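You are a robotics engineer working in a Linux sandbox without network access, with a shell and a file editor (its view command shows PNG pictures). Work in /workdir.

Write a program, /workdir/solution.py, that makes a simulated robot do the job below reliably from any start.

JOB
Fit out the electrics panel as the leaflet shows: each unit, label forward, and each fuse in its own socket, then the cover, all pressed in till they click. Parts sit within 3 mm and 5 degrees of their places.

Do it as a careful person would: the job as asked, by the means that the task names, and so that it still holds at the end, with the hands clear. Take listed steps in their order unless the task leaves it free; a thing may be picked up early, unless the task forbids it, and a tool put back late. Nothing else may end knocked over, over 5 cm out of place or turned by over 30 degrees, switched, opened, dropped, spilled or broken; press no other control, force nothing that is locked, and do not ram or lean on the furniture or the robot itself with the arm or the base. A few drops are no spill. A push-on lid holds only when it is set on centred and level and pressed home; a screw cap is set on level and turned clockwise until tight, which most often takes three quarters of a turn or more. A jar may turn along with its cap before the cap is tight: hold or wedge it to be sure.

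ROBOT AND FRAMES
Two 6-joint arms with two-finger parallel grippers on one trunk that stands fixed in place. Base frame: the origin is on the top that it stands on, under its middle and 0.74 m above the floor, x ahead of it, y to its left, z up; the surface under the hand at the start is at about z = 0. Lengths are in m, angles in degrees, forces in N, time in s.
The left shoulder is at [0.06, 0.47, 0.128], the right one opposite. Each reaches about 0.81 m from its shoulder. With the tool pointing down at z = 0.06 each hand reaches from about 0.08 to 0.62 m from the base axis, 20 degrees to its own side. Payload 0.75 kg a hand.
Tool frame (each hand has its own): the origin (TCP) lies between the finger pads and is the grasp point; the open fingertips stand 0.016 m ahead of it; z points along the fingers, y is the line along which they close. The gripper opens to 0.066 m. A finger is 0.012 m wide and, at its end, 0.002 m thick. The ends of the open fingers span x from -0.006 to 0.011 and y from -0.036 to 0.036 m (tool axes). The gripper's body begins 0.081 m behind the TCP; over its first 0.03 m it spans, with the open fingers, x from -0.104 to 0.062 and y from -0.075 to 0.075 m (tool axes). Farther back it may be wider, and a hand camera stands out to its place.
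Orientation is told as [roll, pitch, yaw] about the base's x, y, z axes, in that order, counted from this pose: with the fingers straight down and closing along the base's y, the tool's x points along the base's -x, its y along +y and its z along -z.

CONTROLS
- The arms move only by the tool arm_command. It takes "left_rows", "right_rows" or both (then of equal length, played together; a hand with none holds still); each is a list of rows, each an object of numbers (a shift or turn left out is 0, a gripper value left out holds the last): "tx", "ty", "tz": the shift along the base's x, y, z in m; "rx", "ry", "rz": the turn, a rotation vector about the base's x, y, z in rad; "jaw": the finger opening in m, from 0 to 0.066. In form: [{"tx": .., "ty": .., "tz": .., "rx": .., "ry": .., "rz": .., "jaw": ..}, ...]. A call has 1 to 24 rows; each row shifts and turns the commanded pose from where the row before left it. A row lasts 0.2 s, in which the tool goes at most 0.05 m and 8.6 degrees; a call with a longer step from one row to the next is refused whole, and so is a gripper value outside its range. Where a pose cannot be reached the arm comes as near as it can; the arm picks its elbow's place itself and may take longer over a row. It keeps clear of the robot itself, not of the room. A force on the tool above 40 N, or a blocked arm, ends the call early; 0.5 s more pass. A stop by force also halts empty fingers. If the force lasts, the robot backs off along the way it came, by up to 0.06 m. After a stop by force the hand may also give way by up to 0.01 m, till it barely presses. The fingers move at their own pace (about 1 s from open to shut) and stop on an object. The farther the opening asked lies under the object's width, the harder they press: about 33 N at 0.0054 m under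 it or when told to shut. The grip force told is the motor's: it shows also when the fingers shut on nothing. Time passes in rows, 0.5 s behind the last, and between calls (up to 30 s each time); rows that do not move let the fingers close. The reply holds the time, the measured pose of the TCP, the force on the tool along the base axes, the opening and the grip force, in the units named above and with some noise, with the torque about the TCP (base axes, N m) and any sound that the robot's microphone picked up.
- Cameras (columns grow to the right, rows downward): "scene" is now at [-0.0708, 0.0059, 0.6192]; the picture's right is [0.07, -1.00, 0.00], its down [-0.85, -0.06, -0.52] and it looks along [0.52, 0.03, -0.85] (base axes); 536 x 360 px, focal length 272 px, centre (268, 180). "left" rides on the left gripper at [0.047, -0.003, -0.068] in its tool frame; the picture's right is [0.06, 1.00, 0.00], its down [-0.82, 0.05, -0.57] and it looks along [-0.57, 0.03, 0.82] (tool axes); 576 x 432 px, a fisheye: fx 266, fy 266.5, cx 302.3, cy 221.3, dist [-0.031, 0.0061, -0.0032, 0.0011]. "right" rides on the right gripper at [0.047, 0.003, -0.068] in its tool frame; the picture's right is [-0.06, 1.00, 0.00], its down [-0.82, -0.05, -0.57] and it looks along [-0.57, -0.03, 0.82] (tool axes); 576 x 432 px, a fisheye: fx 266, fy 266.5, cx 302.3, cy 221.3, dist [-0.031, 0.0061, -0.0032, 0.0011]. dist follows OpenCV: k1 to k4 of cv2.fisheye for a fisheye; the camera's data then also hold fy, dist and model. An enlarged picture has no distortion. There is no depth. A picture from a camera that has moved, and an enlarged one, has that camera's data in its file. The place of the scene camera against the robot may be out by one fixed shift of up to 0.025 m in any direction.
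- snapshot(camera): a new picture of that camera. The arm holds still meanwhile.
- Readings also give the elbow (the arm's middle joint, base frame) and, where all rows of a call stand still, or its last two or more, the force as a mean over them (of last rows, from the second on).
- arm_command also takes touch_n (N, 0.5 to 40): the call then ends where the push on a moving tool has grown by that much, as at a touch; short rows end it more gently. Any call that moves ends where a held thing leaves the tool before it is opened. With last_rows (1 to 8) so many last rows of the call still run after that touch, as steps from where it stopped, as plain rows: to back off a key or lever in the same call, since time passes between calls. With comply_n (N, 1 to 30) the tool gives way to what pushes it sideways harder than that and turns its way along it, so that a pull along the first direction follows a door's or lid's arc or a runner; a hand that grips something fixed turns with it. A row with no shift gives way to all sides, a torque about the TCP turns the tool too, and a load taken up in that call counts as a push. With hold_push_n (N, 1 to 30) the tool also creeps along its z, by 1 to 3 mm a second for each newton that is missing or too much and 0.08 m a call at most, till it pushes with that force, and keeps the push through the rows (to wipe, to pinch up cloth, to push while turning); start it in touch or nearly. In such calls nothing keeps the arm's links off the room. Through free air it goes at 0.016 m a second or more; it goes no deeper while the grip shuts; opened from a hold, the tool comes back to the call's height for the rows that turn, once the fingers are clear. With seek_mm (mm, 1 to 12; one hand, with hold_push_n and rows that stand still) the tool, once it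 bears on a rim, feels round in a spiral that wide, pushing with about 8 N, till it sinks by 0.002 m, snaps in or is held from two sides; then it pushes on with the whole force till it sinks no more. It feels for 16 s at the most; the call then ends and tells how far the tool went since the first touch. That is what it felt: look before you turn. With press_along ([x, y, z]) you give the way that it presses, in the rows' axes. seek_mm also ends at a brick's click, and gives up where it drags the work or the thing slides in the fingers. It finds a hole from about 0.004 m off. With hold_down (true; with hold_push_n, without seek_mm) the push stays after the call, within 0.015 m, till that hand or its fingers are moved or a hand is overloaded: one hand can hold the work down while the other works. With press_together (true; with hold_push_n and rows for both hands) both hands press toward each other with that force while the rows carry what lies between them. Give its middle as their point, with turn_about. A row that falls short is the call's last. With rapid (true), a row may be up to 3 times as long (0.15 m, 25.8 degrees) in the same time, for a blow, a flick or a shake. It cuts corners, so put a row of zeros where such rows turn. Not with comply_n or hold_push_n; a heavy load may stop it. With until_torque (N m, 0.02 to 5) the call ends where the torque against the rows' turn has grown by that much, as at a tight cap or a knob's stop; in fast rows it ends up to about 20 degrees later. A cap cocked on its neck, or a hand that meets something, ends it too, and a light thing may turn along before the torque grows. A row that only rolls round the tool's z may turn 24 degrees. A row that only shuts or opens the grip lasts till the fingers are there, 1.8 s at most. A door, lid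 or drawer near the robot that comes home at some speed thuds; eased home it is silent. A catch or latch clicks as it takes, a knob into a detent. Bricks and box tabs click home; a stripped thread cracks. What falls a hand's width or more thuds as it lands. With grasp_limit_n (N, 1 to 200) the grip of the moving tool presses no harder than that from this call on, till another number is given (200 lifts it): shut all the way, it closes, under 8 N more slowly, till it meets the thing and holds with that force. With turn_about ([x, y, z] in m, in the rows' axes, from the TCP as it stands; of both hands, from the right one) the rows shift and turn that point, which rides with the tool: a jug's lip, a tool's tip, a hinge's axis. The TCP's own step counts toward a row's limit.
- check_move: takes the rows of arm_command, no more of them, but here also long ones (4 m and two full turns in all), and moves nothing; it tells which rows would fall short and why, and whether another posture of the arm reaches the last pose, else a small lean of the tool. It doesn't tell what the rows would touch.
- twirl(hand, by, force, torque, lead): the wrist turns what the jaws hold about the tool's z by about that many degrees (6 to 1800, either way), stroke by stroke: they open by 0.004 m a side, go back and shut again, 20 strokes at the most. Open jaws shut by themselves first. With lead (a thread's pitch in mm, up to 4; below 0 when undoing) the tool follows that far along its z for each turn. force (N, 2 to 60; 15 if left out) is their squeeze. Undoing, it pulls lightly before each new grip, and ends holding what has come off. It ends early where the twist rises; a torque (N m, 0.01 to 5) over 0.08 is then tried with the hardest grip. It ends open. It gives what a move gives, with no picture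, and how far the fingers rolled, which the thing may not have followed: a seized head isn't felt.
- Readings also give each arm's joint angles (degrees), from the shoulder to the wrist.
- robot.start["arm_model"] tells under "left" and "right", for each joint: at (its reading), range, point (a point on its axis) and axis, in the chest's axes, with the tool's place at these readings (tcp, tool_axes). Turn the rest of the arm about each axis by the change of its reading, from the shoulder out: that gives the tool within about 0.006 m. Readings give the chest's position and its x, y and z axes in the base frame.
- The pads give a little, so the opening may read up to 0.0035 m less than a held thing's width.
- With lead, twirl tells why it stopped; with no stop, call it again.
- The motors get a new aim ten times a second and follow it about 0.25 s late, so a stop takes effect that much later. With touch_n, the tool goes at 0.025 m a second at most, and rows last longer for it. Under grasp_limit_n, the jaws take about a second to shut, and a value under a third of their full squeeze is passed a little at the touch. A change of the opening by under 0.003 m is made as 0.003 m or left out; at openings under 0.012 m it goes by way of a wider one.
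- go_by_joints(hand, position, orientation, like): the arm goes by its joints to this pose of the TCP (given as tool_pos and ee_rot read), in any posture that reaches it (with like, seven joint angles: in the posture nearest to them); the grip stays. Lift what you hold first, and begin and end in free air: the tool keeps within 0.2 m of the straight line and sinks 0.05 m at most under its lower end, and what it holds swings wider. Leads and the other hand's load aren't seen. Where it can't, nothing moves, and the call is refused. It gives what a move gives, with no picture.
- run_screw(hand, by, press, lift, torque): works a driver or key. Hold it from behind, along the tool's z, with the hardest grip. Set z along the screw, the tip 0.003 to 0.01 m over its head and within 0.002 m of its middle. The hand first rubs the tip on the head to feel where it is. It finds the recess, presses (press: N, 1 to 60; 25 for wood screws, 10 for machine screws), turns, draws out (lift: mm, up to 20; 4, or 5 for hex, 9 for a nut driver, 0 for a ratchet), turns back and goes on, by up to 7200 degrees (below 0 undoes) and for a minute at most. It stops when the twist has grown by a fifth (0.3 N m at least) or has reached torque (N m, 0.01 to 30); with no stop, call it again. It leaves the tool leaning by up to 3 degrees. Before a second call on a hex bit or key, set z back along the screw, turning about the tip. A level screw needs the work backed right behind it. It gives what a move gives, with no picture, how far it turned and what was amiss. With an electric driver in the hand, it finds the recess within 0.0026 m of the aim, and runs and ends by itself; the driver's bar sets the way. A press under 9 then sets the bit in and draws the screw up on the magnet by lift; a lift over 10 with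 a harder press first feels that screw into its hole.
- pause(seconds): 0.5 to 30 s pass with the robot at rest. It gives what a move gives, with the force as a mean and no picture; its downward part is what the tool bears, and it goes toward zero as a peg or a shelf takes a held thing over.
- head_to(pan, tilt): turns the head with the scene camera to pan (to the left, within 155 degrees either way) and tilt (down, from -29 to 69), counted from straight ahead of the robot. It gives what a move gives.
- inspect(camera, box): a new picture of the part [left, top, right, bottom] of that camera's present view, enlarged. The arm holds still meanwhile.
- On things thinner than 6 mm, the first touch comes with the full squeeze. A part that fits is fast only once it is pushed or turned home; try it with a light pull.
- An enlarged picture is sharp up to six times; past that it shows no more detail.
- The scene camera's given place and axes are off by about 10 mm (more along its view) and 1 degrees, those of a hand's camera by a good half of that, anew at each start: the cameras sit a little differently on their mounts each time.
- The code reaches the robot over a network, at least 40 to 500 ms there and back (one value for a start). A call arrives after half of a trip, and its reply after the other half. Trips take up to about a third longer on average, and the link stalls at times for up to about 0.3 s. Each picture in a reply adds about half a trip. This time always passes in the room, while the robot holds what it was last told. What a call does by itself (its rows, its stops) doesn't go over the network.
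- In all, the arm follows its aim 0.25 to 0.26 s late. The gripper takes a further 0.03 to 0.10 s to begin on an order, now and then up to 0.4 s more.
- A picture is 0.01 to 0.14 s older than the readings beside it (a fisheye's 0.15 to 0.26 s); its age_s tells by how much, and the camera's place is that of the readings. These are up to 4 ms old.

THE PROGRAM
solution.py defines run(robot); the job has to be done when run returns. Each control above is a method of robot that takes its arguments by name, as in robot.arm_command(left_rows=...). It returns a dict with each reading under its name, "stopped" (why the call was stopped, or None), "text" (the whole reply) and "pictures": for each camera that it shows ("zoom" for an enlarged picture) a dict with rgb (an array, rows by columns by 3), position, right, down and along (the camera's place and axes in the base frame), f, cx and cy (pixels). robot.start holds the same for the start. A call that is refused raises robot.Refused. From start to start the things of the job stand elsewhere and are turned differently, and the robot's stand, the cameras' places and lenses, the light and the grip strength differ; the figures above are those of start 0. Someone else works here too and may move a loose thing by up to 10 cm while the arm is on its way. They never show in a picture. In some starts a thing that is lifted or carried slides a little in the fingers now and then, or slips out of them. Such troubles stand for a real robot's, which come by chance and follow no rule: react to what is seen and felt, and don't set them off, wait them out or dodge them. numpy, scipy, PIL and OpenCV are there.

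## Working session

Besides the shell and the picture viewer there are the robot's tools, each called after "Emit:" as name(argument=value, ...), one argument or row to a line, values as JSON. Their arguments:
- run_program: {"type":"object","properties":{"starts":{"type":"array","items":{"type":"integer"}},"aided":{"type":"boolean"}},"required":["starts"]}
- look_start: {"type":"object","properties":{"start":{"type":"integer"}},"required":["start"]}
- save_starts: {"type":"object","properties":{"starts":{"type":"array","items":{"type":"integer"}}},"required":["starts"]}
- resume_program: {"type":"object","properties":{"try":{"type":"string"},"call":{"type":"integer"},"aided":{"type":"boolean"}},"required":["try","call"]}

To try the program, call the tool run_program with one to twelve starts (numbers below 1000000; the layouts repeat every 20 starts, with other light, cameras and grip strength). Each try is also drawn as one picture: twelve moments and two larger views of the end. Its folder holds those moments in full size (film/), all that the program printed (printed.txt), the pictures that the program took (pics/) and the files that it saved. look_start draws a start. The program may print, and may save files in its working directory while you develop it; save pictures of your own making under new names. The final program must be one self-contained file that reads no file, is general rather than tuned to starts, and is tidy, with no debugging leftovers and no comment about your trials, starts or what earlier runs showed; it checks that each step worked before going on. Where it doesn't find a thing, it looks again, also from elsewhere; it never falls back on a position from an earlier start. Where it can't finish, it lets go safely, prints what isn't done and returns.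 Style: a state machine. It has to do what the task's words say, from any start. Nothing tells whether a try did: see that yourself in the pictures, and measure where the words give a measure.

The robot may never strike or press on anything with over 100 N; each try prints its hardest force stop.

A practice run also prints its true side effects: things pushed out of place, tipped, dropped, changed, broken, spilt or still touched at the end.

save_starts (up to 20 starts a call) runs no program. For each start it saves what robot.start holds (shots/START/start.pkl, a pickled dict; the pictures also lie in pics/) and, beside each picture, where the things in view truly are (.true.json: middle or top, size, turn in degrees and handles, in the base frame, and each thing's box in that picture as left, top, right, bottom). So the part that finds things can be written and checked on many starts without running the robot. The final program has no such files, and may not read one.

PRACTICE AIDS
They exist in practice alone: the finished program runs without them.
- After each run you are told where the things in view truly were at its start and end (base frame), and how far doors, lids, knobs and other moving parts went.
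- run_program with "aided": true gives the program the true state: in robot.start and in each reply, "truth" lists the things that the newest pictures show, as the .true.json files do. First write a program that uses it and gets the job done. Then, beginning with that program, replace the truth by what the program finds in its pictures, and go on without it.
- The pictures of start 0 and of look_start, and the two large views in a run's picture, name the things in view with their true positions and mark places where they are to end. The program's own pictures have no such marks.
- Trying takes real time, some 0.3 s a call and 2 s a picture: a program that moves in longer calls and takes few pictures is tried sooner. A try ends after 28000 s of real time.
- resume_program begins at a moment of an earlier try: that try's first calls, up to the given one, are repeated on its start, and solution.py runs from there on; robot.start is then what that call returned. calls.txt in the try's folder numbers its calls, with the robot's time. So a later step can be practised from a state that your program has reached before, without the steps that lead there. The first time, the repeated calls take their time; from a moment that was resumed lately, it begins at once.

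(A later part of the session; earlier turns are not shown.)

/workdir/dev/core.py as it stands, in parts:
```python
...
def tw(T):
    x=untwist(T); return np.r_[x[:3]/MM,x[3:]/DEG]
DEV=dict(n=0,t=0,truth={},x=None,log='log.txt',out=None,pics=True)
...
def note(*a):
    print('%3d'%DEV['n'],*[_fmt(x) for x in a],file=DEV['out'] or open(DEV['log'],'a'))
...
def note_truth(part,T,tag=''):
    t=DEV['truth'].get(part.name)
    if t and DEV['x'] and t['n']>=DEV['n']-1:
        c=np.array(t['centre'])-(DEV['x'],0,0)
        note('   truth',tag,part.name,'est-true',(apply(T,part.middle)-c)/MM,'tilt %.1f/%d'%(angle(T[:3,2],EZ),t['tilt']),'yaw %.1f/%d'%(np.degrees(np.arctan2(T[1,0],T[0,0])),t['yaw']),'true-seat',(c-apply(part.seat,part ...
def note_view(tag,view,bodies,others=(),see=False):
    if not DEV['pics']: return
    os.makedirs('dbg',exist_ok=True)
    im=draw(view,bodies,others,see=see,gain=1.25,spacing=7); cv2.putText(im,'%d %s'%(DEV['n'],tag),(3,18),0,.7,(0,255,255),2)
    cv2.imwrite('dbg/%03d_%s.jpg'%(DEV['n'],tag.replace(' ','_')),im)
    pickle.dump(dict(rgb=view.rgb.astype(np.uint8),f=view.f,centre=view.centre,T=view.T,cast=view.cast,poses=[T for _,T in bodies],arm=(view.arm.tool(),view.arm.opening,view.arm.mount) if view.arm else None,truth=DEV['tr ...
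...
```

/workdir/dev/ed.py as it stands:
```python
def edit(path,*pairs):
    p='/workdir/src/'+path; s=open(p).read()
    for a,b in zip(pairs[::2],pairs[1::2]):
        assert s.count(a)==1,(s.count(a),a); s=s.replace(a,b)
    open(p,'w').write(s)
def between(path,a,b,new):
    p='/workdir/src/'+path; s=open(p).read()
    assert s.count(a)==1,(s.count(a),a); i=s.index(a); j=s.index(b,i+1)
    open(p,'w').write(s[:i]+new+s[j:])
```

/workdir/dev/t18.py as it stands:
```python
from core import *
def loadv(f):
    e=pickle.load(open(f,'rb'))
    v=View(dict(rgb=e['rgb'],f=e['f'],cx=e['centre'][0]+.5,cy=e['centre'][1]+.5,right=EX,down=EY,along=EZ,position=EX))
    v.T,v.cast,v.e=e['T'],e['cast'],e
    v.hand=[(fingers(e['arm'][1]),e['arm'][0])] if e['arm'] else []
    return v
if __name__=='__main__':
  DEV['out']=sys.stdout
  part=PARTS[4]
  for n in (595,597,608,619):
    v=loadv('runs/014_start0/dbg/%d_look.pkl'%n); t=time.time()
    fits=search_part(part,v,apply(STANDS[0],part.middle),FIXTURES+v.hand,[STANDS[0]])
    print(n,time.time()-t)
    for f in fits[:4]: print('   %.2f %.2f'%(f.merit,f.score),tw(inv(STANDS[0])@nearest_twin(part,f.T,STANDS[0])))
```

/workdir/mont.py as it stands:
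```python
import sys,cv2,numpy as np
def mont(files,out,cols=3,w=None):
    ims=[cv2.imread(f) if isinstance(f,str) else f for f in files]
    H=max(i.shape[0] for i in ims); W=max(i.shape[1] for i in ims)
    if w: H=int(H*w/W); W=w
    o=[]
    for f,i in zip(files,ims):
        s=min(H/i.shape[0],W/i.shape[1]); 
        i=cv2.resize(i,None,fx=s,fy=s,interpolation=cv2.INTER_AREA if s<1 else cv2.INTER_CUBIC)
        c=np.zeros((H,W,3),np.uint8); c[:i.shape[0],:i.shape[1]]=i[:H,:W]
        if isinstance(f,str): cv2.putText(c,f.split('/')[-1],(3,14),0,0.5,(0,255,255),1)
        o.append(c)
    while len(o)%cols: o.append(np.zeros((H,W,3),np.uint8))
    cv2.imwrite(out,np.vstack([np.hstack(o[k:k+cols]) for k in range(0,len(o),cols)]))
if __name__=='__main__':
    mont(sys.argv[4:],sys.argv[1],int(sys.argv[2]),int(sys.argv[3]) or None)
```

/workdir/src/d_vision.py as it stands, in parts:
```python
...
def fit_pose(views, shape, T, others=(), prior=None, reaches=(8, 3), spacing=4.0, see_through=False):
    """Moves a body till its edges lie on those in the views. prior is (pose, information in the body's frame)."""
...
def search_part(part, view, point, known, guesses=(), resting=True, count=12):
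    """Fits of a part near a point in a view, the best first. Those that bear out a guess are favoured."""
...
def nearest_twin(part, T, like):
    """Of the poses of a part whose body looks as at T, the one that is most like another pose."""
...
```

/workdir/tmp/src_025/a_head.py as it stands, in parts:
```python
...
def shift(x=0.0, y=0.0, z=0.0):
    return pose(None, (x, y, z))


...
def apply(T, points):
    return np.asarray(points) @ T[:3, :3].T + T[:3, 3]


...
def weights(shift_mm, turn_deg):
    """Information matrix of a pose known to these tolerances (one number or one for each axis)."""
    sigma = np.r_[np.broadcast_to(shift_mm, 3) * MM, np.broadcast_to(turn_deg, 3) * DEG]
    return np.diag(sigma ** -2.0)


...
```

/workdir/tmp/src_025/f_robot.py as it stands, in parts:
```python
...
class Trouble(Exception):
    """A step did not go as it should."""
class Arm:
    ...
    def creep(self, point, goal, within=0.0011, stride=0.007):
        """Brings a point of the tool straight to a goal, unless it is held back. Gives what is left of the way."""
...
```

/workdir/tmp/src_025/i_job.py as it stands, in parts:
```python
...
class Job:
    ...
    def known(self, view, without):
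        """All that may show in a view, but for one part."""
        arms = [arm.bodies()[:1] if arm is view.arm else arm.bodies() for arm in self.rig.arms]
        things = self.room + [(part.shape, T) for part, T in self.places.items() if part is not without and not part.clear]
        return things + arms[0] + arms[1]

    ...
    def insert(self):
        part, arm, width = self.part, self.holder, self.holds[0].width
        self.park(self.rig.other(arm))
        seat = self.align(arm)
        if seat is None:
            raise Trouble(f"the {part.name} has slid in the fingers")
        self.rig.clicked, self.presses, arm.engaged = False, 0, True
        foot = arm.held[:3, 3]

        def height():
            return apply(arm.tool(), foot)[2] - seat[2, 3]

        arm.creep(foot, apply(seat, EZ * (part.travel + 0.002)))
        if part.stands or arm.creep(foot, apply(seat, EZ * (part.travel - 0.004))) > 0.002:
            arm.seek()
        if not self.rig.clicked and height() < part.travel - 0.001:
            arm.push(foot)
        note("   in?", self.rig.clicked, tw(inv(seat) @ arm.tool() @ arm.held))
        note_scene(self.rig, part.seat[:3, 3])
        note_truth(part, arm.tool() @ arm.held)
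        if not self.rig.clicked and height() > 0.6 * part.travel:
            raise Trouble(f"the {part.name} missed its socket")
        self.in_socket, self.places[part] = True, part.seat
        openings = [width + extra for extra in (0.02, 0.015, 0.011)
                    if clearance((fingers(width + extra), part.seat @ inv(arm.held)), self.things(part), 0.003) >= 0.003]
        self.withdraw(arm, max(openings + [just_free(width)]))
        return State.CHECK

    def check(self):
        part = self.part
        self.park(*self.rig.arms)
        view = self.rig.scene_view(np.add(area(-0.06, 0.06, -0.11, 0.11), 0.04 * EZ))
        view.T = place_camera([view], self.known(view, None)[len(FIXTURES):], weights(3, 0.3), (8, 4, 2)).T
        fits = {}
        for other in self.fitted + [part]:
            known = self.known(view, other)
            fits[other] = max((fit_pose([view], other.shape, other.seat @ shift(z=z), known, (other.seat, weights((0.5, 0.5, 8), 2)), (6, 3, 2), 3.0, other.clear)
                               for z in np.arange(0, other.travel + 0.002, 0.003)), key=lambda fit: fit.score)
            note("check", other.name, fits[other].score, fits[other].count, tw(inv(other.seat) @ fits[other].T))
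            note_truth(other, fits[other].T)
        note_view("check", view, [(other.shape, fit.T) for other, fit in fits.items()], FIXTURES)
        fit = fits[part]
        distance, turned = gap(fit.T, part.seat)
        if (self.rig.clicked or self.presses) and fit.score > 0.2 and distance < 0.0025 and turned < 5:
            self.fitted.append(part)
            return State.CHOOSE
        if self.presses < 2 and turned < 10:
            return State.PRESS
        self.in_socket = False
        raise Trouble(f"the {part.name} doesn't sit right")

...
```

View /workdir/tmp/m.jpg

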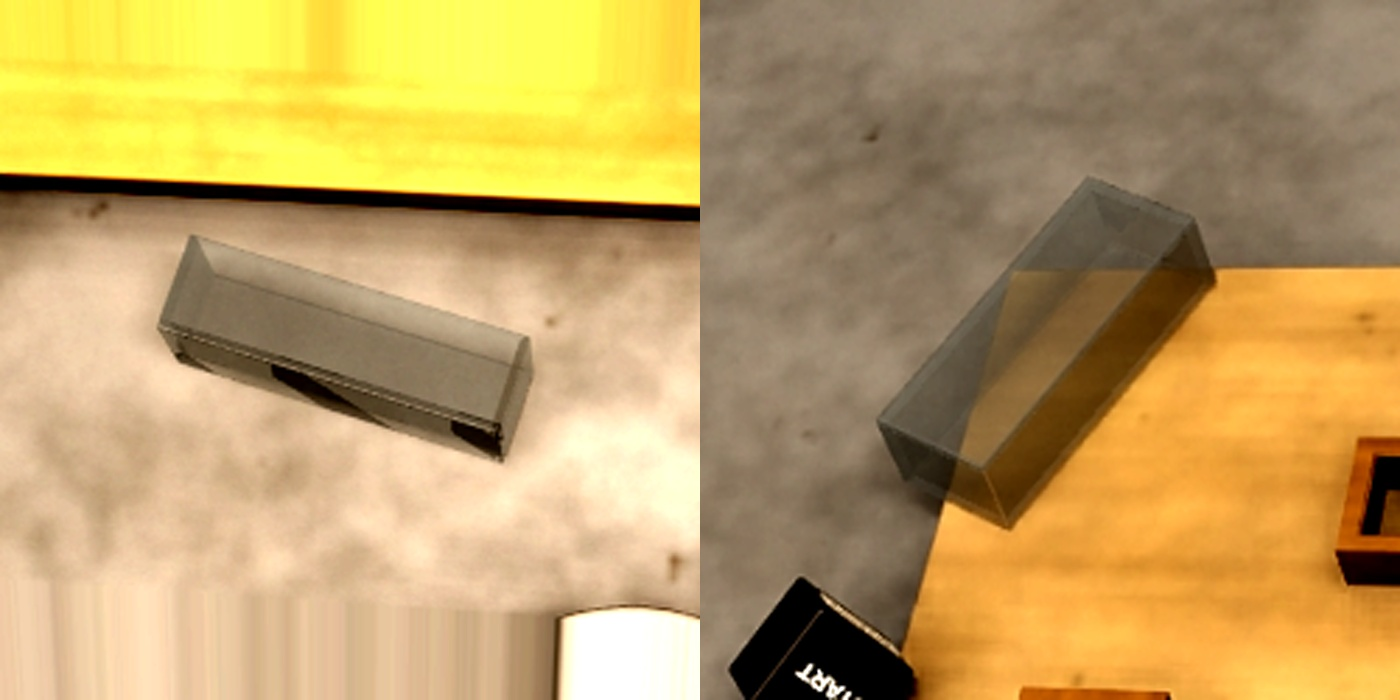

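```bash
cd /workdir/dev; python - <<'E'
from ed import *
edit('i_job.py','''        arm.creep(foot, apply(seat, EZ * (part.travel + 0.002)))
''','''        if arm.creep(foot, apply(seat, EZ * (part.travel + 0.002))) > 0.007 and part.clear:
            arm.held = arm.held @ part.flip
            raise Trouble(f"the {part.name} is held up by the fuses: its closed side is down")
''')
between('i_job.py','''        fits = {}
        for other in self.fitted''','''        distance, turned = gap(fit.T, part.seat)''','''        known, prior = self.known(view, part), (part.seat, weights((0.5, 0.5, 8), 2))
        fit = max((fit_pose([view], part.shape, part.seat @ shift(z=z), known, prior, (6, 3, 2), 3.0, part.clear)
                   for z in np.arange(0, part.travel + 0.002, 0.003)), key=lambda fit: fit.score)
        note("check", part.name, fit.score, fit.count, tw(inv(part.seat) @ fit.T))
        note_truth(part, fit.T)
        note_view("check", view, [(part.shape, fit.T)], FIXTURES)
''')
E
cd ..; python -c "
import sys; sys.path.insert(0,'dev'); import core"
```

```text
(no output)
```

Emit:
run_program(
  starts=[2,3,5,7,8,11,13],
  aided=true,
)

```text
start 2: the program ran to its end; ended at 1485 s after 642 calls; force stops 0; side effects: none; picture: runs/026_start2/film.png
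truly, at the start (base frame, m): ignition unit middle [0.172, -0.153, 0.026], turned -92.0 degrees; voltage regulator middle [0.356, 0.313, 0.021], turned 1.0 degrees; starter relay middle [0.333, 0.226, 0.028], turned 97.0 degrees; flasher relay middle [0.376, -0.289, 0.029], turned 14.0 degrees; red fuse middle [0.214, -0.16, 0.029], turned -90.0 degrees; blue fuse middle [0.279, 0.165, 0.029], turned -90.0 degrees; yellow fuse middle [0.214, -0.205, 0.029], turned -90.0 degrees; fuse cover middle [0.149, 0.148, 0.025], turned 170.0 degrees; electrics panel middle [0.295, 0.0, 0.034], turned -90.0 degrees; electrics board middle [0.294, 0.0, 0.014], turned -90.0 degrees; electrics leaflet middle [0.564, 0.0, 0.133], turned -90.0 degrees
truly, at the end (base frame, m): ignition unit middle [0.324, 0.063, 0.069], turned -90.0 degrees; voltage regulator middle [0.324, -0.013, 0.067], turned -90.0 degrees; starter relay middle [0.324, -0.073, 0.061], turned -90.0 degrees; flasher relay middle [0.268, 0.069, 0.063], turned -90.0 degrees; red fuse middle [0.273, -0.009, 0.055], turned -90.0 degrees; blue fuse middle [0.272, -0.035, 0.055], turned -92.0 degrees; yellow fuse middle [0.273, -0.061, 0.055], turned -91.0 degrees; fuse cover middle [0.272, -0.035, 0.057], turned -90.0 degrees
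pick: the starter relay isn't where it seemed to be
hand_over: the right camera doesn't find the starter relay
hand_over: the fingers missed the fuse cover
insert: the fuse cover is held up by the fuses: its closed side is down
hand_over: the fuse cover isn't where it was
hand_over: the left camera doesn't find the fuse cover
insert: the fuse cover is held up by the fuses: its closed side is down
All parts are in.

start 3: the program ran to its end; ended at 875 s after 450 calls; force stops 0; side effects: none; picture: runs/026_start3/film.png
truly, at the start (base frame, m): ignition unit middle [0.304, -0.298, 0.026], turned -119.0 degrees; voltage regulator middle [0.424, 0.124, 0.026], turned -180.0 degrees; starter relay middle [0.419, 0.045, 0.028], turned -125.0 degrees; flasher relay middle [0.451, -0.124, 0.015], turned 1.0 degrees; red fuse middle [0.214, -0.16, 0.029], turned -90.0 degrees; blue fuse middle [0.279, 0.165, 0.029], turned -90.0 degrees; yellow fuse middle [0.214, -0.205, 0.029], turned -90.0 degrees; fuse cover middle [0.376, 0.292, 0.026], turned -87.0 degrees; electrics panel middle [0.295, 0.0, 0.034], turned -90.0 degrees; electrics board middle [0.294, 0.0, 0.014], turned -90.0 degrees; electrics leaflet middle [0.564, 0.0, 0.133], turned -90.0 degrees
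truly, at the end (base frame, m): ignition unit middle [0.324, 0.062, 0.069], turned -90.0 degrees; voltage regulator middle [0.324, -0.014, 0.067], turned -90.0 degrees; starter relay middle [0.324, -0.074, 0.061], turned -90.0 degrees; flasher relay middle [0.268, 0.068, 0.063], turned -90.0 degrees; red fuse middle [0.273, -0.01, 0.055], turned -90.0 degrees; blue fuse middle [0.272, -0.036, 0.055], turned -89.0 degrees; yellow fuse middle [0.273, -0.062, 0.055], turned -90.0 degrees; fuse cover middle [0.272, -0.036, 0.057], turned -90.0 degrees
All parts are in.

start 5: the program ran to its end; ended at 939 s after 455 calls; force stops 0; side effects: none; picture: runs/026_start5/film.png
truly, at the start (base frame, m): ignition unit middle [0.153, -0.186, 0.026], turned 128.0 degrees; voltage regulator middle [0.257, 0.227, 0.04], turned -170.0 degrees; starter relay middle [0.342, 0.257, 0.028], turned 160.0 degrees; flasher relay middle [0.413, -0.209, 0.029], turned -38.0 degrees; red fuse middle [0.214, -0.16, 0.029], turned -90.0 degrees; blue fuse middle [0.279, 0.165, 0.029], turned -90.0 degrees; yellow fuse middle [0.214, -0.205, 0.029], turned -90.0 degrees; fuse cover middle [0.14, -0.049, 0.022], turned -106.0 degrees; electrics panel middle [0.295, 0.0, 0.034], turned -90.0 degrees; electrics board middle [0.294, 0.0, 0.014], turned -90.0 degrees; electrics leaflet middle [0.574, -0.051, 0.133], turned -91.0 degrees
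truly, at the end (base frame, m): ignition unit middle [0.324, 0.062, 0.069], turned -89.0 degrees; voltage regulator middle [0.324, -0.014, 0.067], turned -90.0 degrees; starter relay middle [0.324, -0.074, 0.061], turned -90.0 degrees; flasher relay middle [0.268, 0.068, 0.063], turned -90.0 degrees; red fuse middle [0.273, -0.01, 0.055], turned -90.0 degrees; blue fuse middle [0.273, -0.036, 0.055], turned -90.0 degrees; yellow fuse middle [0.273, -0.062, 0.055], turned -89.0 degrees; fuse cover middle [0.272, -0.036, 0.057], turned -90.0 degrees
hand_over: the right camera doesn't find the starter relay
All parts are in.

start 7: the program ran to its end; ended at 887 s after 440 calls; force stops 0; side effects: none; picture: runs/026_start7/film.png
truly, at the start (base frame, m): ignition unit middle [0.436, -0.005, 0.026], turned -88.0 degrees; voltage regulator middle [0.144, -0.013, 0.022], turned 156.0 degrees; starter relay middle [0.377, 0.224, 0.028], turned 64.0 degrees; flasher relay middle [0.416, -0.135, 0.029], turned -171.0 degrees; red fuse middle [0.214, -0.16, 0.029], turned -90.0 degrees; blue fuse middle [0.279, 0.165, 0.029], turned -90.0 degrees; yellow fuse middle [0.214, -0.205, 0.029], turned -90.0 degrees; fuse cover middle [0.396, 0.275, 0.026], turned -180.0 degrees; electrics panel middle [0.295, 0.0, 0.034], turned -90.0 degrees; electrics board middle [0.294, 0.0, 0.014], turned -90.0 degrees; electrics leaflet middle [0.564, 0.0, 0.133], turned -90.0 degrees
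truly, at the end (base frame, m): ignition unit middle [0.324, 0.062, 0.069], turned -90.0 degrees; voltage regulator middle [0.324, -0.014, 0.067], turned -90.0 degrees; starter relay middle [0.324, -0.074, 0.061], turned -90.0 degrees; flasher relay middle [0.268, 0.068, 0.063], turned -90.0 degrees; red fuse middle [0.273, -0.01, 0.055], turned -90.0 degrees; blue fuse middle [0.273, -0.036, 0.055], turned -90.0 degrees; yellow fuse middle [0.273, -0.062, 0.055], turned -90.0 degrees; fuse cover middle [0.272, -0.036, 0.057], turned 90.0 degrees
All parts are in.

start 8: the program ran to its end; ended at 1016 s after 556 calls; force stops 0; side effects: none; picture: runs/026_start8/film.png
truly, at the start (base frame, m): ignition unit middle [0.212, -0.278, 0.026], turned 102.0 degrees; voltage regulator middle [0.402, 0.138, 0.026], turned 158.0 degrees; starter relay middle [0.168, 0.005, 0.028], turned 42.0 degrees; flasher relay middle [0.445, -0.056, 0.024], turned 25.0 degrees; red fuse middle [0.214, -0.16, 0.029], turned -90.0 degrees; blue fuse middle [0.279, 0.165, 0.029], turned -90.0 degrees; yellow fuse middle [0.214, -0.205, 0.029], turned -90.0 degrees; fuse cover middle [0.215, 0.176, 0.026], turned -46.0 degrees
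truly, at the end (base frame, m): ignition unit middle [0.324, 0.062, 0.069], turned -90.0 degrees; voltage regulator middle [0.324, -0.014, 0.067], turned -90.0 degrees; starter relay middle [0.323, -0.074, 0.061], turned -90.0 degrees; flasher relay middle [0.268, 0.068, 0.063], turned -90.0 degrees; red fuse middle [0.272, -0.01, 0.055], turned -90.0 degrees; blue fuse middle [0.272, -0.036, 0.055], turned -90.0 degrees; yellow fuse middle [0.272, -0.062, 0.055], turned -89.0 degrees; fuse cover middle [0.272, -0.036, 0.057], turned -90.0 degrees
pick: the right arm was stopped: stopped in row 5 (right hand): the held thing left the tool; the commanded pose is now the measured one
pick: the voltage regulator isn't where it was
insert: the starter relay missed its socket
hand_over: the fingers missed the flasher relay
All parts are in.

start 11: the program ran to its end; ended at 897 s after 457 calls; force stops 0; side effects: none; picture: runs/026_start11/film.png
truly, at the start (base frame, m): ignition unit middle [0.411, 0.093, 0.026], turned 100.0 degrees; voltage regulator middle [0.284, 0.308, 0.023], turned -179.0 degrees; starter relay middle [0.471, 0.213, 0.014], turned -8.0 degrees; flasher relay middle [0.304, -0.228, 0.029], turned 47.0 degrees; red fuse middle [0.214, -0.16, 0.029], turned -90.0 degrees; blue fuse middle [0.279, 0.165, 0.029], turned -90.0 degrees; yellow fuse middle [0.214, -0.205, 0.029], turned -90.0 degrees; fuse cover middle [0.112, 0.074, 0.017], turned 76.0 degrees; electrics panel middle [0.295, 0.0, 0.034], turned -90.0 degrees; electrics board middle [0.294, 0.0, 0.014], turned -90.0 degrees; electrics leaflet middle [0.566, -0.019, 0.133], turned -90.0 degrees
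truly, at the end (base frame, m): ignition unit middle [0.324, 0.062, 0.069], turned -90.0 degrees; voltage regulator middle [0.324, -0.014, 0.067], turned -90.0 degrees; starter relay middle [0.324, -0.074, 0.061], turned -90.0 degrees; flasher relay middle [0.268, 0.068, 0.063], turned -89.0 degrees; red fuse middle [0.273, -0.01, 0.055], turned -90.0 degrees; blue fuse middle [0.273, -0.036, 0.055], turned -90.0 degrees; yellow fuse middle [0.273, -0.062, 0.055], turned -90.0 degrees; fuse cover middle [0.272, -0.036, 0.057], turned 90.0 degrees
All parts are in.

start 13: the program ran to its end; ended at 1091 s after 470 calls; force stops 0; side effects: none; picture: runs/026_start13/film.png
truly, at the start (base frame, m): ignition unit middle [0.417, -0.025, 0.026], turned 124.0 degrees; voltage regulator middle [0.351, 0.311, 0.023], turned -171.0 degrees; starter relay middle [0.118, -0.009, 0.014], turned 173.0 degrees; flasher relay middle [0.397, -0.285, 0.029], turned 75.0 degrees; red fuse middle [0.214, -0.16, 0.029], turned -90.0 degrees; blue fuse middle [0.279, 0.165, 0.029], turned -90.0 degrees; yellow fuse middle [0.214, -0.205, 0.029], turned -90.0 degrees; fuse cover middle [0.268, 0.316, 0.023], turned 59.0 degrees; electrics panel middle [0.295, 0.0, 0.034], turned -90.0 degrees; electrics board middle [0.294, 0.0, 0.014], turned -90.0 degrees; electrics leaflet middle [0.571, 0.011, 0.133], turned -88.0 degrees
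truly, at the end (base frame, m): ignition unit middle [0.324, 0.062, 0.069], turned -90.0 degrees; voltage regulator middle [0.324, -0.014, 0.067], turned -90.0 degrees; starter relay middle [0.324, -0.074, 0.061], turned -90.0 degrees; flasher relay middle [0.268, 0.068, 0.063], turned -89.0 degrees; red fuse middle [0.271, -0.01, 0.055], turned -91.0 degrees; blue fuse middle [0.272, -0.036, 0.055], turned -90.0 degrees; yellow fuse middle [0.273, -0.062, 0.055], turned -90.0 degrees; fuse cover middle [0.272, -0.036, 0.057], turned 90.0 degrees
insert: the red fuse has slid in the fingers
All parts are in.
```

```bash
cd /workdir; grep -n "" runs/026_start2/log.txt | grep -v "creep\|push\|slid?" | sed -n '/FIND starter/,/INSERT starter/p' | cut -d: -f2- | cut -c1-190 | grep -v overview | head -60
```

```text
210 ===== FIND starter relay 524.10 real 744
212 zoom starter relay 1.22 [41 227 26]
212    truth  starter relay est-true [2.07 0.39 -2.10] tilt 90.3/90 yaw -7.7/96 true-seat [8.58 301 -33]
212 ===== PICK starter relay 524.10 real 763
212 plan starter relay 1.47 3 -0.30 -0.30 [0.00 0.00] ((left [-1.00 0.00 0.00] [-0.00 -1.00 0.00] [0.00 0.00 26]) (right [0.00 -0.00 -1.00] [1.00 0.00 0.00] [0.00 0.00 26]))
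214 look left 0.24 0.18 [4.22 -19 6.02 -7.31 0.02 1.49]
214    truth  starter relay est-true [-32 -31 1.76] tilt 90.2/90 yaw -149.5/71 true-seat [60 329 -33]
214 TROUBLE the starter relay isn't where it seemed to be
214 ===== RECOVER starter relay 540.10 real 775
214 ===== FIND starter relay 540.10 real 775
221 zoom starter relay 1.24 [92 256 25]
221    truth  starter relay est-true [2.64 1.48 -3.17] tilt 90.0/90 yaw -173.4/71 true-seat [60 329 -33]
221 ===== PICK starter relay 548.10 real 808
221 plan starter relay 1.80 4 -0.30 0.03 [0.00 0.00] ((left [0.00 1.00 0.00] [-1.00 0.00 0.00] [0.00 0.00 26]) (right [0.00 -0.00 -1.00] [-0.00 -1.00 0.00] [0.00 -0.00 26]))
223 look left 0.99 0.69 [2.85 -2.37 1.48 0.38 0.33 0.58]
223    truth  starter relay est-true [-0.10 -0.33 -0.62] tilt 89.6/90 yaw -173.8/71 true-seat [60 329 -33]
225 look left 0.93 0.65 [-0.49 -0.05 -0.59 0.27 -0.04 0.40]
225    truth  starter relay est-true [0.34 0.31 -0.48] tilt 89.3/90 yaw -173.7/71 true-seat [60 329 -33]
234 grasp left 26.90 28.00 [1.01 0.04 0.73 0.31 -0.16 -0.02]
235 ===== INSPECT starter relay 589.10 real 829
236 hold left 0.47 0.50 432.40 26.90 [-0.15 0.04 -0.20 0.24 0.29 -0.02]
236    truth  starter relay est-true [0.81 -0.39 -0.36] tilt 89.4/90 yaw -173.7/107 true-seat [58 329 14]
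239 hold left 0.65 0.69 416.10 26.90 [0.41 0.03 1.85 0.04 -1.91 -0.05]
239    truth  starter relay est-true [-0.39 0.29 -0.37] tilt 145.2/146 yaw -48.5/41 true-seat [-140 143 68]
240 key starter relay [3.88 -49 -2.10 -8.43] (0.31 0.08 0.14) [0.11 -0.14 4.11] [0.04 -0.12 5.46]
240 show 0.84 0.08 [0.93 -0.68 1.22 -0.31 -0.39 0.49]
240    truth  starter relay est-true [1.00 0.48 -1.07] tilt 145.5/146 yaw -48.6/41 true-seat [-140 143 68]
242 hold left 0.68 0.72 424.80 26.90 [0.03 -0.00 0.01 0.03 -0.19 -0.01]
242    truth  starter relay est-true [0.39 0.06 -0.33] tilt 129.6/130 yaw -76.6/32 true-seat [-140 145 70]
243 key starter relay [2.71 -78 -26 -0.20] (0.42 0.37 0.12) [0.12 -0.14 3.96] [0.06 -0.14 5.43]
243 show 0.79 0.12 [-1.70 1.12 6.11 -0.62 0.37 0.51]
243    truth  starter relay est-true [3.95 0.81 -5.66] tilt 130.1/130 yaw -77.2/32 true-seat [-140 145 70]
243 plan starter relay 2.10 3 0.00 0.03 [0.00 0.00] ((left [-0.00 1.00 -0.03] [-1.00 -0.00 0.00] [0.00 -1.03 25]) (right [0.00 -0.00 -1.00] [0.00 1.00 0.00] [0.00 0.00 26]))
243 ===== HAND_OVER starter relay 607.60 real 860
246 hold left 0.49 0.48 426.40 26.90 [-0.20 -0.00 0.06 -0.02 0.90 0.05]
246    truth  starter relay est-true [-0.12 -0.70 0.54] tilt 24.2/24 yaw 144.6/50 true-seat [-179 6.00 69]
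248 look right 0.73 0.63 [27 -1.44 26 1.22 -90 -1.46]
248    truth  starter relay est-true [-4.03 2.68 6.89] tilt 101.3/24 yaw -96.8/50 true-seat [-180 5.00 70]
248 TROUBLE the right camera doesn't find the starter relay
248 ===== RECOVER starter relay 629.10 real 880
248 ===== INSPECT starter relay 629.10 real 880
251 hold left 0.60 0.59 424.40 26.90 [0.14 0.01 -0.12 -0.15 -0.37 -0.09]
251    truth  starter relay est-true [0.30 -0.47 0.61] tilt 17.2/17 yaw 149.7/57 true-seat [-140 5.00 69]
251 plan starter relay 2.10 2 0.00 0.03 [0.00 0.00] ((left [0.00 1.00 -0.02] [-1.00 0.00 0.00] [0.04 -0.93 25]) (right [0.00 -0.00 -1.00] [-0.00 -1.00 0.00] [0.00 -0.00 26]))
251 ===== HAND_OVER starter relay 639.00 real 890
253 hold left 0.58 0.57 424.10 26.90 [-0.02 0.01 0.01 -0.07 0.10 -0.05]
253    truth  starter relay est-true [0.43 -0.40 -0.15] tilt 17.5/17 yaw 149.5/57 true-seat [-140 4.00 68]
255 look right 0.74 0.69 [0.00 -0.94 -0.22 0.90 0.79 0.24]
255    truth  starter relay est-true [0.86 0.82 0.00] tilt 16.3/17 yaw 149.5/57 true-seat [-140 4.00 68]
257 look right 0.84 0.71 [0.21 -0.30 0.05 -0.23 -2.07 -0.80]
257    truth  starter relay est-true [1.40 0.73 -0.98] tilt 17.6/17 yaw 149.3/57 true-seat [-140 4.00 69]
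266 grasp right 26.90 28.00 [0.89 -0.10 0.03 -0.22 -0.22 -0.06]
270 ===== INSPECT starter relay 680.10 real 923
272 hold right 0.61 0.80 359.30 26.90 [1.47 -0.14 -1.96 -0.10 -2.06 -0.22]
272    truth  starter relay est-true [0.72 0.34 0.18] tilt 12.6/13 yaw 155.1/64 true-seat [-181 4.00 71]
272 plan starter relay 0.17 1 0.00 0.17 [0.00] ((right [0.03 -0.00 -1.00] [-0.00 -1.00 0.00] [-0.13 -0.13 24]))
272 ===== INSERT starter relay 682.20 real 932
```

```bash
cd /workdir; cat runs/026_start2/log.txt | grep -v "creep\|push\|slid?" | sed -n '/FIND fuse cover/,$p' | cut -c1-170 | grep -v "overview\| seat " | head -120
```

```text
454 ===== FIND fuse cover 1041.60 real 1295
456 zoom fuse cover 1.37 [-145 149 26]
456    truth  fuse cover est-true [1.29 0.76 1.22] tilt 22.2/17 yaw 82.1/170 true-seat [-124 184 -32]
456 ===== PICK fuse cover 1041.60 real 1298
456 plan fuse cover 0.72 21 0.01 0.64 [0.08] ((left [0.00 -0.00 -1.00] [1.00 0.00 0.00] [0.00 0.00 18]))
456 plan fuse cover 0.72 41 0.01 0.64 [0.08] ((left [0.00 -0.00 -1.00] [1.00 0.00 0.00] [0.00 0.00 18]))
458 look left 1.39 0.60 [8.72 -16 32 44 -74 -49]
458    truth  fuse cover est-true [7.73 -7.12 27] tilt 91.4/17 yaw -11.3/170 true-seat [-124 184 -32]
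458 plan fuse cover 3.91 26 -0.29 0.42 [1.50 0.28] ((left [-0.71 -0.71 0.00] [0.00 0.00 -1.00] [0.00 0.00 12]) (right [0.00 0.26 -0.97] [1.00 0.00 0.00] [0.00 -9.00 18]))
458 plan fuse cover 4.17 18 -0.29 0.63 [1.50 0.28] ((left [0.71 0.71 0.00] [0.00 0.00 1.00] [0.00 0.00 12]) (right [0.00 -0.00 -1.00] [-1.00 0.00 0.00] [0.00 9.00 18]))
460 look left 1.16 0.54 [-20 1.85 6.97 43 -79 44]
460    truth  fuse cover est-true [-2.52 -0.41 0.97] tilt 164.0/17 yaw -100.0/170 true-seat [-124 184 -32]
460 plan fuse cover 3.21 9 -0.17 0.42 [0.08 0.28] ((left [0.00 0.50 0.87] [1.00 0.00 0.00] [0.00 0.00 6.50]) (right [0.00 0.26 -0.97] [1.00 0.00 0.00] [0.00 -9.00 18]))
460 plan fuse cover 3.88 31 -0.17 0.63 [0.28 0.08] ((left [0.00 -0.50 0.87] [-1.00 0.00 0.00] [0.00 -9.00 6.50]) (right [0.00 -0.00 -1.00] [-1.00 0.00 0.00] [0.00 0.00 18
463 look left 1.22 0.60 [0.55 -2.25 2.09 0.70 -4.15 0.30]
463    truth  fuse cover est-true [0.34 -0.64 -0.37] tilt 163.4/17 yaw -99.2/170 true-seat [-124 184 -32]
465 look left 1.17 0.56 [-0.21 -0.24 0.24 -0.59 -1.89 0.32]
465    truth  fuse cover est-true [0.61 -0.07 -0.54] tilt 163.7/17 yaw -98.9/170 true-seat [-124 184 -32]
474 grasp left 32.60 33.00 [0.48 -0.05 0.52 -0.60 0.23 -0.21]
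475 ===== INSPECT fuse cover 1091.80 real 1339
476 hold left 0.47 1.00 700.90 32.60 [-0.31 -0.21 -0.28 -1.11 1.47 0.24]
476    truth  fuse cover est-true [0.98 0.43 0.26] tilt 162.4/17 yaw -98.8/170 true-seat [-124 184 12]
476 plan fuse cover 3.40 2 0.00 0.42 [0.00 0.28] ((left [-0.01 0.52 0.85] [1.00 -0.00 0.01] [-0.04 -0.01 7.53]) (right [0.00 0.26 -0.97] [1.00 0.00 0.00] [0.00 -9.00 18])
476 plan fuse cover 4.03 11 0.00 0.63 [0.00 0.28] ((left [0.01 -0.52 0.85] [-1.00 0.00 0.01] [0.04 0.01 7.53]) (right [0.00 -0.00 -1.00] [-1.00 0.00 0.00] [0.00 9.00 18])
476 ===== HAND_OVER fuse cover 1091.80 real 1342
478 hold left 0.49 0.72 695.50 32.60 [0.35 0.03 0.70 -0.10 -1.35 0.05]
478    truth  fuse cover est-true [1.34 -0.80 0.43] tilt 113.6/67 yaw -136.2/118 true-seat [-90 34 121]
481 look right 0.60 0.60 [0.86 -0.11 -0.24 -6.22 -3.73 1.17]
481    truth  fuse cover est-true [0.84 -1.19 -1.51] tilt 119.1/67 yaw -133.4/118 true-seat [-90 35 122]
483 look right 0.57 0.57 [-1.01 1.03 -3.42 1.53 2.45 -1.91]
483    truth  fuse cover est-true [-1.38 1.32 -0.36] tilt 118.0/67 yaw -134.6/118 true-seat [-90 35 122]
492 grasp right 36.40 33.00 [0.29 0.27 1.36 0.36 0.16 0.38]
492 TROUBLE the fingers missed the fuse cover
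492 ===== RECOVER fuse cover 1129.40 real 1376
495 ===== INSPECT fuse cover 1135.60 real 1380
500 hold left 0.51 0.50 701.30 32.60 [-0.27 0.02 0.37 -0.11 -0.65 -0.23]
500    truth  fuse cover est-true [1.37 -0.53 0.88] tilt 38.4/142 yaw -101.7/-2 true-seat [-88 38 182]
500 plan fuse cover 3.65 5 0.00 0.25 [0.00 0.89] ((left [-0.01 0.49 0.87] [1.00 0.00 0.01] [-0.10 -0.89 6.66]) (right [0.00 0.26 -0.97] [-1.00 0.00 0.00] [0.00 -18 18]))
500 plan fuse cover 4.13 12 0.00 0.63 [0.00 0.28] ((left [0.01 -0.49 0.87] [-1.00 -0.00 0.01] [0.10 0.89 6.66]) (right [0.00 -0.00 -1.00] [-1.00 0.00 0.00] [0.00 9.00 18]
500 ===== HAND_OVER fuse cover 1151.60 real 1398
502 hold left 0.45 0.60 708.80 32.60 [0.09 -0.02 0.12 0.31 -0.02 0.16]
502    truth  fuse cover est-true [0.38 -1.27 -0.10] tilt 78.0/103 yaw -142.4/-108 true-seat [-90 37 71]
504 look right 0.99 0.68 [-0.06 -1.21 0.74 1.57 -0.96 -0.06]
504    truth  fuse cover est-true [1.29 -1.03 1.35] tilt 76.9/104 yaw -141.4/-108 true-seat [-90 37 71]
506 look right 0.94 0.67 [0.03 0.32 -1.32 0.58 1.31 0.27]
506    truth  fuse cover est-true [0.15 -0.36 -0.01] tilt 75.8/104 yaw -142.7/-108 true-seat [-90 37 72]
515 grasp right 32.30 33.00 [-0.52 0.63 -0.03 1.19 0.63 -0.56]
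519 ===== INSPECT fuse cover 1199.00 real 1435
522 hold right 0.65 0.88 781.80 32.30 [0.79 0.13 -1.01 0.53 0.66 -0.13]
522    truth  fuse cover est-true [0.02 0.54 1.67] tilt 6.6/173 yaw -87.0/3 true-seat [-90 -33 73]
522 plan fuse cover 0.24 1 0.00 0.24 [0.00] ((right [0.01 0.26 -0.97] [-1.00 -0.00 -0.01] [0.01 -16 17]))
522 plan fuse cover 4.68 1 0.00 4.68 [0.00] ((right [-0.01 -0.26 -0.97] [1.00 0.00 -0.01] [-0.01 16 17]))
522 ===== INSERT fuse cover 1205.80 real 1444
525 hold right 0.59 0.61 767.60 32.30 [0.10 0.09 -0.28 0.41 -0.28 -0.11]
525    truth  fuse cover est-true [0.48 -0.03 1.57] tilt 0.8/180 yaw 0.1/90 true-seat [-2.50 -1.00 35]
526 align [-0.98 -1.74 37 0.55 -0.57 -0.09]
528 hold right 0.57 0.58 765.20 32.30 [0.04 0.03 0.11 0.15 0.12 -0.10]
528    truth  fuse cover est-true [-0.24 -0.26 1.13] tilt 0.8/179 yaw -0.1/90 true-seat [0.50 2.00 20]
529 align [0.84 0.90 21 0.46 -0.60 -0.16]
531 TROUBLE the fuse cover is held up by the fuses: its closed side is down
531 ===== RECOVER fuse cover 1225.80 real 1466
533 ===== INSPECT fuse cover 1229.90 real 1470
534 hold right 0.55 0.57 763.20 32.30 [-0.38 -0.14 -0.08 -0.28 1.42 0.23]
534    truth  fuse cover est-true [0.47 -0.55 1.42] tilt 178.5/179 yaw 179.4/89 true-seat [0.50 4.00 62]
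534 plan fuse cover 5.18 105 0.00 0.63 [0.00 0.20 0.28] ((right [-0.01 0.28 0.96] [1.00 -0.01 0.01] [0.06 -16 7.40]) (left [0.00 -1.00 0.00] [-1.00 0.00 0.00] [0.00 9.00 
534 plan fuse cover 6.59 71 0.00 3.50 [0.00 0.08] ((right [0.01 -0.28 0.96] [-1.00 0.01 0.01] [-0.06 16 7.40]) (left [0.00 -0.26 -0.97] [-1.00 0.00 0.00] [0.00 0.00 18]))
534 ===== HAND_OVER fuse cover 1229.90 real 1478
536 hold right 0.57 0.90 760.50 32.30 [-0.09 -0.04 0.54 -0.44 0.53 -0.05]
536    truth  fuse cover est-true [-0.09 0.32 1.26] tilt 117.2/118 yaw 163.8/59 true-seat [-128 106 69]
538 look left 0.58 0.58 [0.33 2.09 -0.33 0.57 0.25 0.04]
538    truth  fuse cover est-true [0.97 1.89 0.00] tilt 117.1/118 yaw 163.8/59 true-seat [-128 106 71]
540 look left 0.54 0.53 [0.26 -0.98 -0.78 0.52 -0.18 -0.03]
540    truth  fuse cover est-true [0.90 0.59 0.41] tilt 117.3/118 yaw 163.8/60 true-seat [-128 106 71]
540 TROUBLE the fuse cover isn't where it was
540 ===== RECOVER fuse cover 1253.30 real 1500
543 ===== INSPECT fuse cover 1259.90 real 1504
546 hold right 0.53 0.53 760.50 32.30 [-0.00 0.10 0.05 0.64 0.08 -0.14]
546    truth  fuse cover est-true [0.39 -0.29 0.94] tilt 45.8/46 yaw -14.2/61 true-seat [-128 106 181]
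546 plan fuse cover 5.18 104 0.00 0.63 [0.00 0.20 0.28] ((right [-0.00 0.29 0.96] [1.00 -0.00 0.00] [0.07 -16 6.87]) (left [0.00 -0.97 0.26] [1.00 0.00 0.00] [0.00 9.00 1
546 plan fuse cover 4.41 35 0.00 0.70 [0.00 0.08] ((right [0.00 -0.29 0.96] [-1.00 0.00 0.00] [-0.07 16 6.87]) (left [0.00 -0.00 -1.00] [-1.00 0.00 0.00] [0.00 0.00 18]))
546 ===== HAND_OVER fuse cover 1271.00 real 1518
548 hold right 0.55 0.93 762.20 32.30 [0.01 -0.00 0.04 -0.33 -0.04 0.04]
548    truth  fuse cover est-true [0.77 0.76 0.46] tilt 122.3/122 yaw -179.7/77 true-seat [-128 105 75]
551 look left 1.03 0.48 [12 -4.64 13 -23 -83 30]
551    truth  fuse cover est-true [-2.41 -3.75 -1.25] tilt 152.3/122 yaw 126.0/77 true-seat [-128 105 75]
551 TROUBLE the left camera doesn't find the fuse cover
551 ===== RECOVER fuse cover 1291.60 real 1536
551 ===== PUT_DOWN fuse cover 1291.60 real 1536
563 ===== RECOVER fuse cover 1315.90 real 1556
563 ===== FIND fuse cover 1315.90 real 1556
569 zoom fuse cover 1.16 [60 -150 27]
569    truth  fuse cover est-true [0.26 0.55 0.94] tilt 179.3/180 yaw 89.5/180 true-seat [81 -115 -31]
569 ===== PICK fuse cover 1330.90 real 1568
569 plan fuse cover 0.41 13 -0.30 0.63 [0.08] ((right [0.00 -0.00 -1.00] [-1.00 0.00 0.00] [0.00 0.00 18]))
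569 plan fuse cover 0.41 13 -0.30 0.63 [0.08] ((right [0.00 -0.00 -1.00] [-1.00 0.00 0.00] [0.00 0.00 18]))
572 look right 1.56 0.83 [-0.44 -0.23 -0.00 -0.40 -1.10 0.12]
572    truth  fuse cover est-true [0.40 -0.12 0.95] tilt 0.5/180 yaw 89.7/180 true-seat [81 -115 -31]
574 look right 1.55 0.81 [0.10 -0.40 0.43 -1.72 -0.02 -0.11]
574    truth  fuse cover est-true [0.44 -0.02 1.38] tilt 2.0/180 yaw 89.6/180 true-seat [81 -115 -31]
583 grasp right 32.30 33.00 [-1.23 0.07 -0.21 0.03 -0.11 0.08]
584 ===== INSPECT fuse cover 1361.90 real 1592
585 hold right 0.70 1.30 733.60 32.30 [0.35 -0.10 -0.48 -0.49 -2.61 -0.10]
585    truth  fuse cover est-true [0.37 -0.00 1.42] tilt 0.8/180 yaw 89.5/179 true-seat [81 -115 14]
585 plan fuse cover 0.85 1 0.00 0.85 [0.00] ((right [0.01 -0.04 -1.00] [-1.00 0.00 -0.01] [-0.00 1.04 17]))
585 plan fuse cover 1.29 1 0.00 1.29 [0.00] ((right [-0.01 0.04 -1.00] [1.00 -0.00 -0.01] [0.00 -1.04 17]))
585 ===== INSERT fuse cover 1361.90 real 1595
588 hold right 0.69 0.69 735.60 32.30 [-0.13 0.11 0.46 0.42 0.91 -0.03]
588    truth  fuse cover est-true [0.43 0.31 1.59] tilt 1.1/179 yaw -0.0/90 true-seat [-0.50 -2.00 35]
589 align [0.11 -2.17 37 -0.98 -0.42 -0.10]
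591 hold right 0.70 0.69 739.00 32.30 [-0.05 0.04 -0.37 0.09 0.29 0.09]
591    truth  fuse cover est-true [0.56 -0.20 1.56] tilt 0.3/180 yaw 0.3/90 true-seat [-1.50 1.00 20]
592 align [-0.68 0.22 22 0.24 -0.22 0.17]
594 TROUBLE the fuse cover is held up by the fuses: its closed side is down
594 ===== RECOVER fuse cover 1380.50 real 1619
596 ===== INSPECT fuse cover 1384.70 real 1623
597 hold right 0.58 0.59 735.10 32.30 [-0.33 -0.11 0.78 -0.35 2.62 0.18]
597    truth  fuse cover est-true [0.19 -0.34 0.45] tilt 179.4/180 yaw 180.0/90 true-seat [-1.50 2.00 64]
597 plan fuse cover 7.58 90 0.00 1.92 [0.00 1.90] ((right [-0.01 0.02 1.00] [1.00 -0.00 0.01] [-0.01 1.31 6.00]) (left [0.00 -0.26 -0.97] [-1.00 0.00 0.00] [0.00 27 18]))
597 plan fuse cover 7.44 88 0.00 1.92 [0.00 1.90] ((right [0.01 -0.02 1.00] [-1.00 0.00 0.01] [0.01 -1.31 6.00]) (left [0.00 -0.26 -0.97] [-1.00 0.00 0.00] [0.00 27 18]))
597 ===== HAND_OVER fuse cover 1384.70 real 1632
```

```bash
cd /workdir; export OMP_NUM_THREADS=1; python mont.py tmp/m.jpg 3 480 runs/026_start2/dbg/{456_zoom,458_look,460_look,481_look,483_look,551_look}.jpg; cat > dev/t28.py <<'E'
from t18 import *
DEV['out']=sys.stdout
part=PARTS[-1]
T=loadv('runs/026_start2/dbg/456_zoom.pkl').e['poses'][0]
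v=loadv('runs/026_start2/dbg/458_look.pkl')
for f in search_part(part,v,apply(T,part.middle),FIXTURES+v.hand,[T])[:8]: print('%.2f %.2f'%(f.merit,f.score),tw(inv(T)@nearest_twin(part,f.T,T)),apply(f.T,part.shape.corners)[:,2].min())
E
python dev/t28.py
```

```text
1.39 0.60 [  8.72 -16.03  32.25  44.22 -73.95 -49.05] 0.01112205605938825
1.31 0.70 [-3.04  1.8  -0.43  0.26  6.88  0.83] -0.001527791153166612
1.30 0.70 [-3.09  1.77 -0.53  0.2   7.01  0.85] -0.0016259572358409812
1.30 0.69 [-2.89  1.87 -0.11  4.33  6.6   0.69] 0.0015431491944619714
1.30 0.69 [-2.86  1.89 -0.05  4.43  6.51  0.67] 0.0016499948877639736
1.29 0.68 [-3.22  1.93 -0.99  4.34  7.31  0.73] 0.0008782757848393372
1.22 0.54 [  9.23  -4.24  37.66  54.5  -69.15 -60.77] 0.007923132017632346
1.15 0.57 [-3.04  2.25  1.1  20.06  7.77 -0.13] 0.01434030542022571
```

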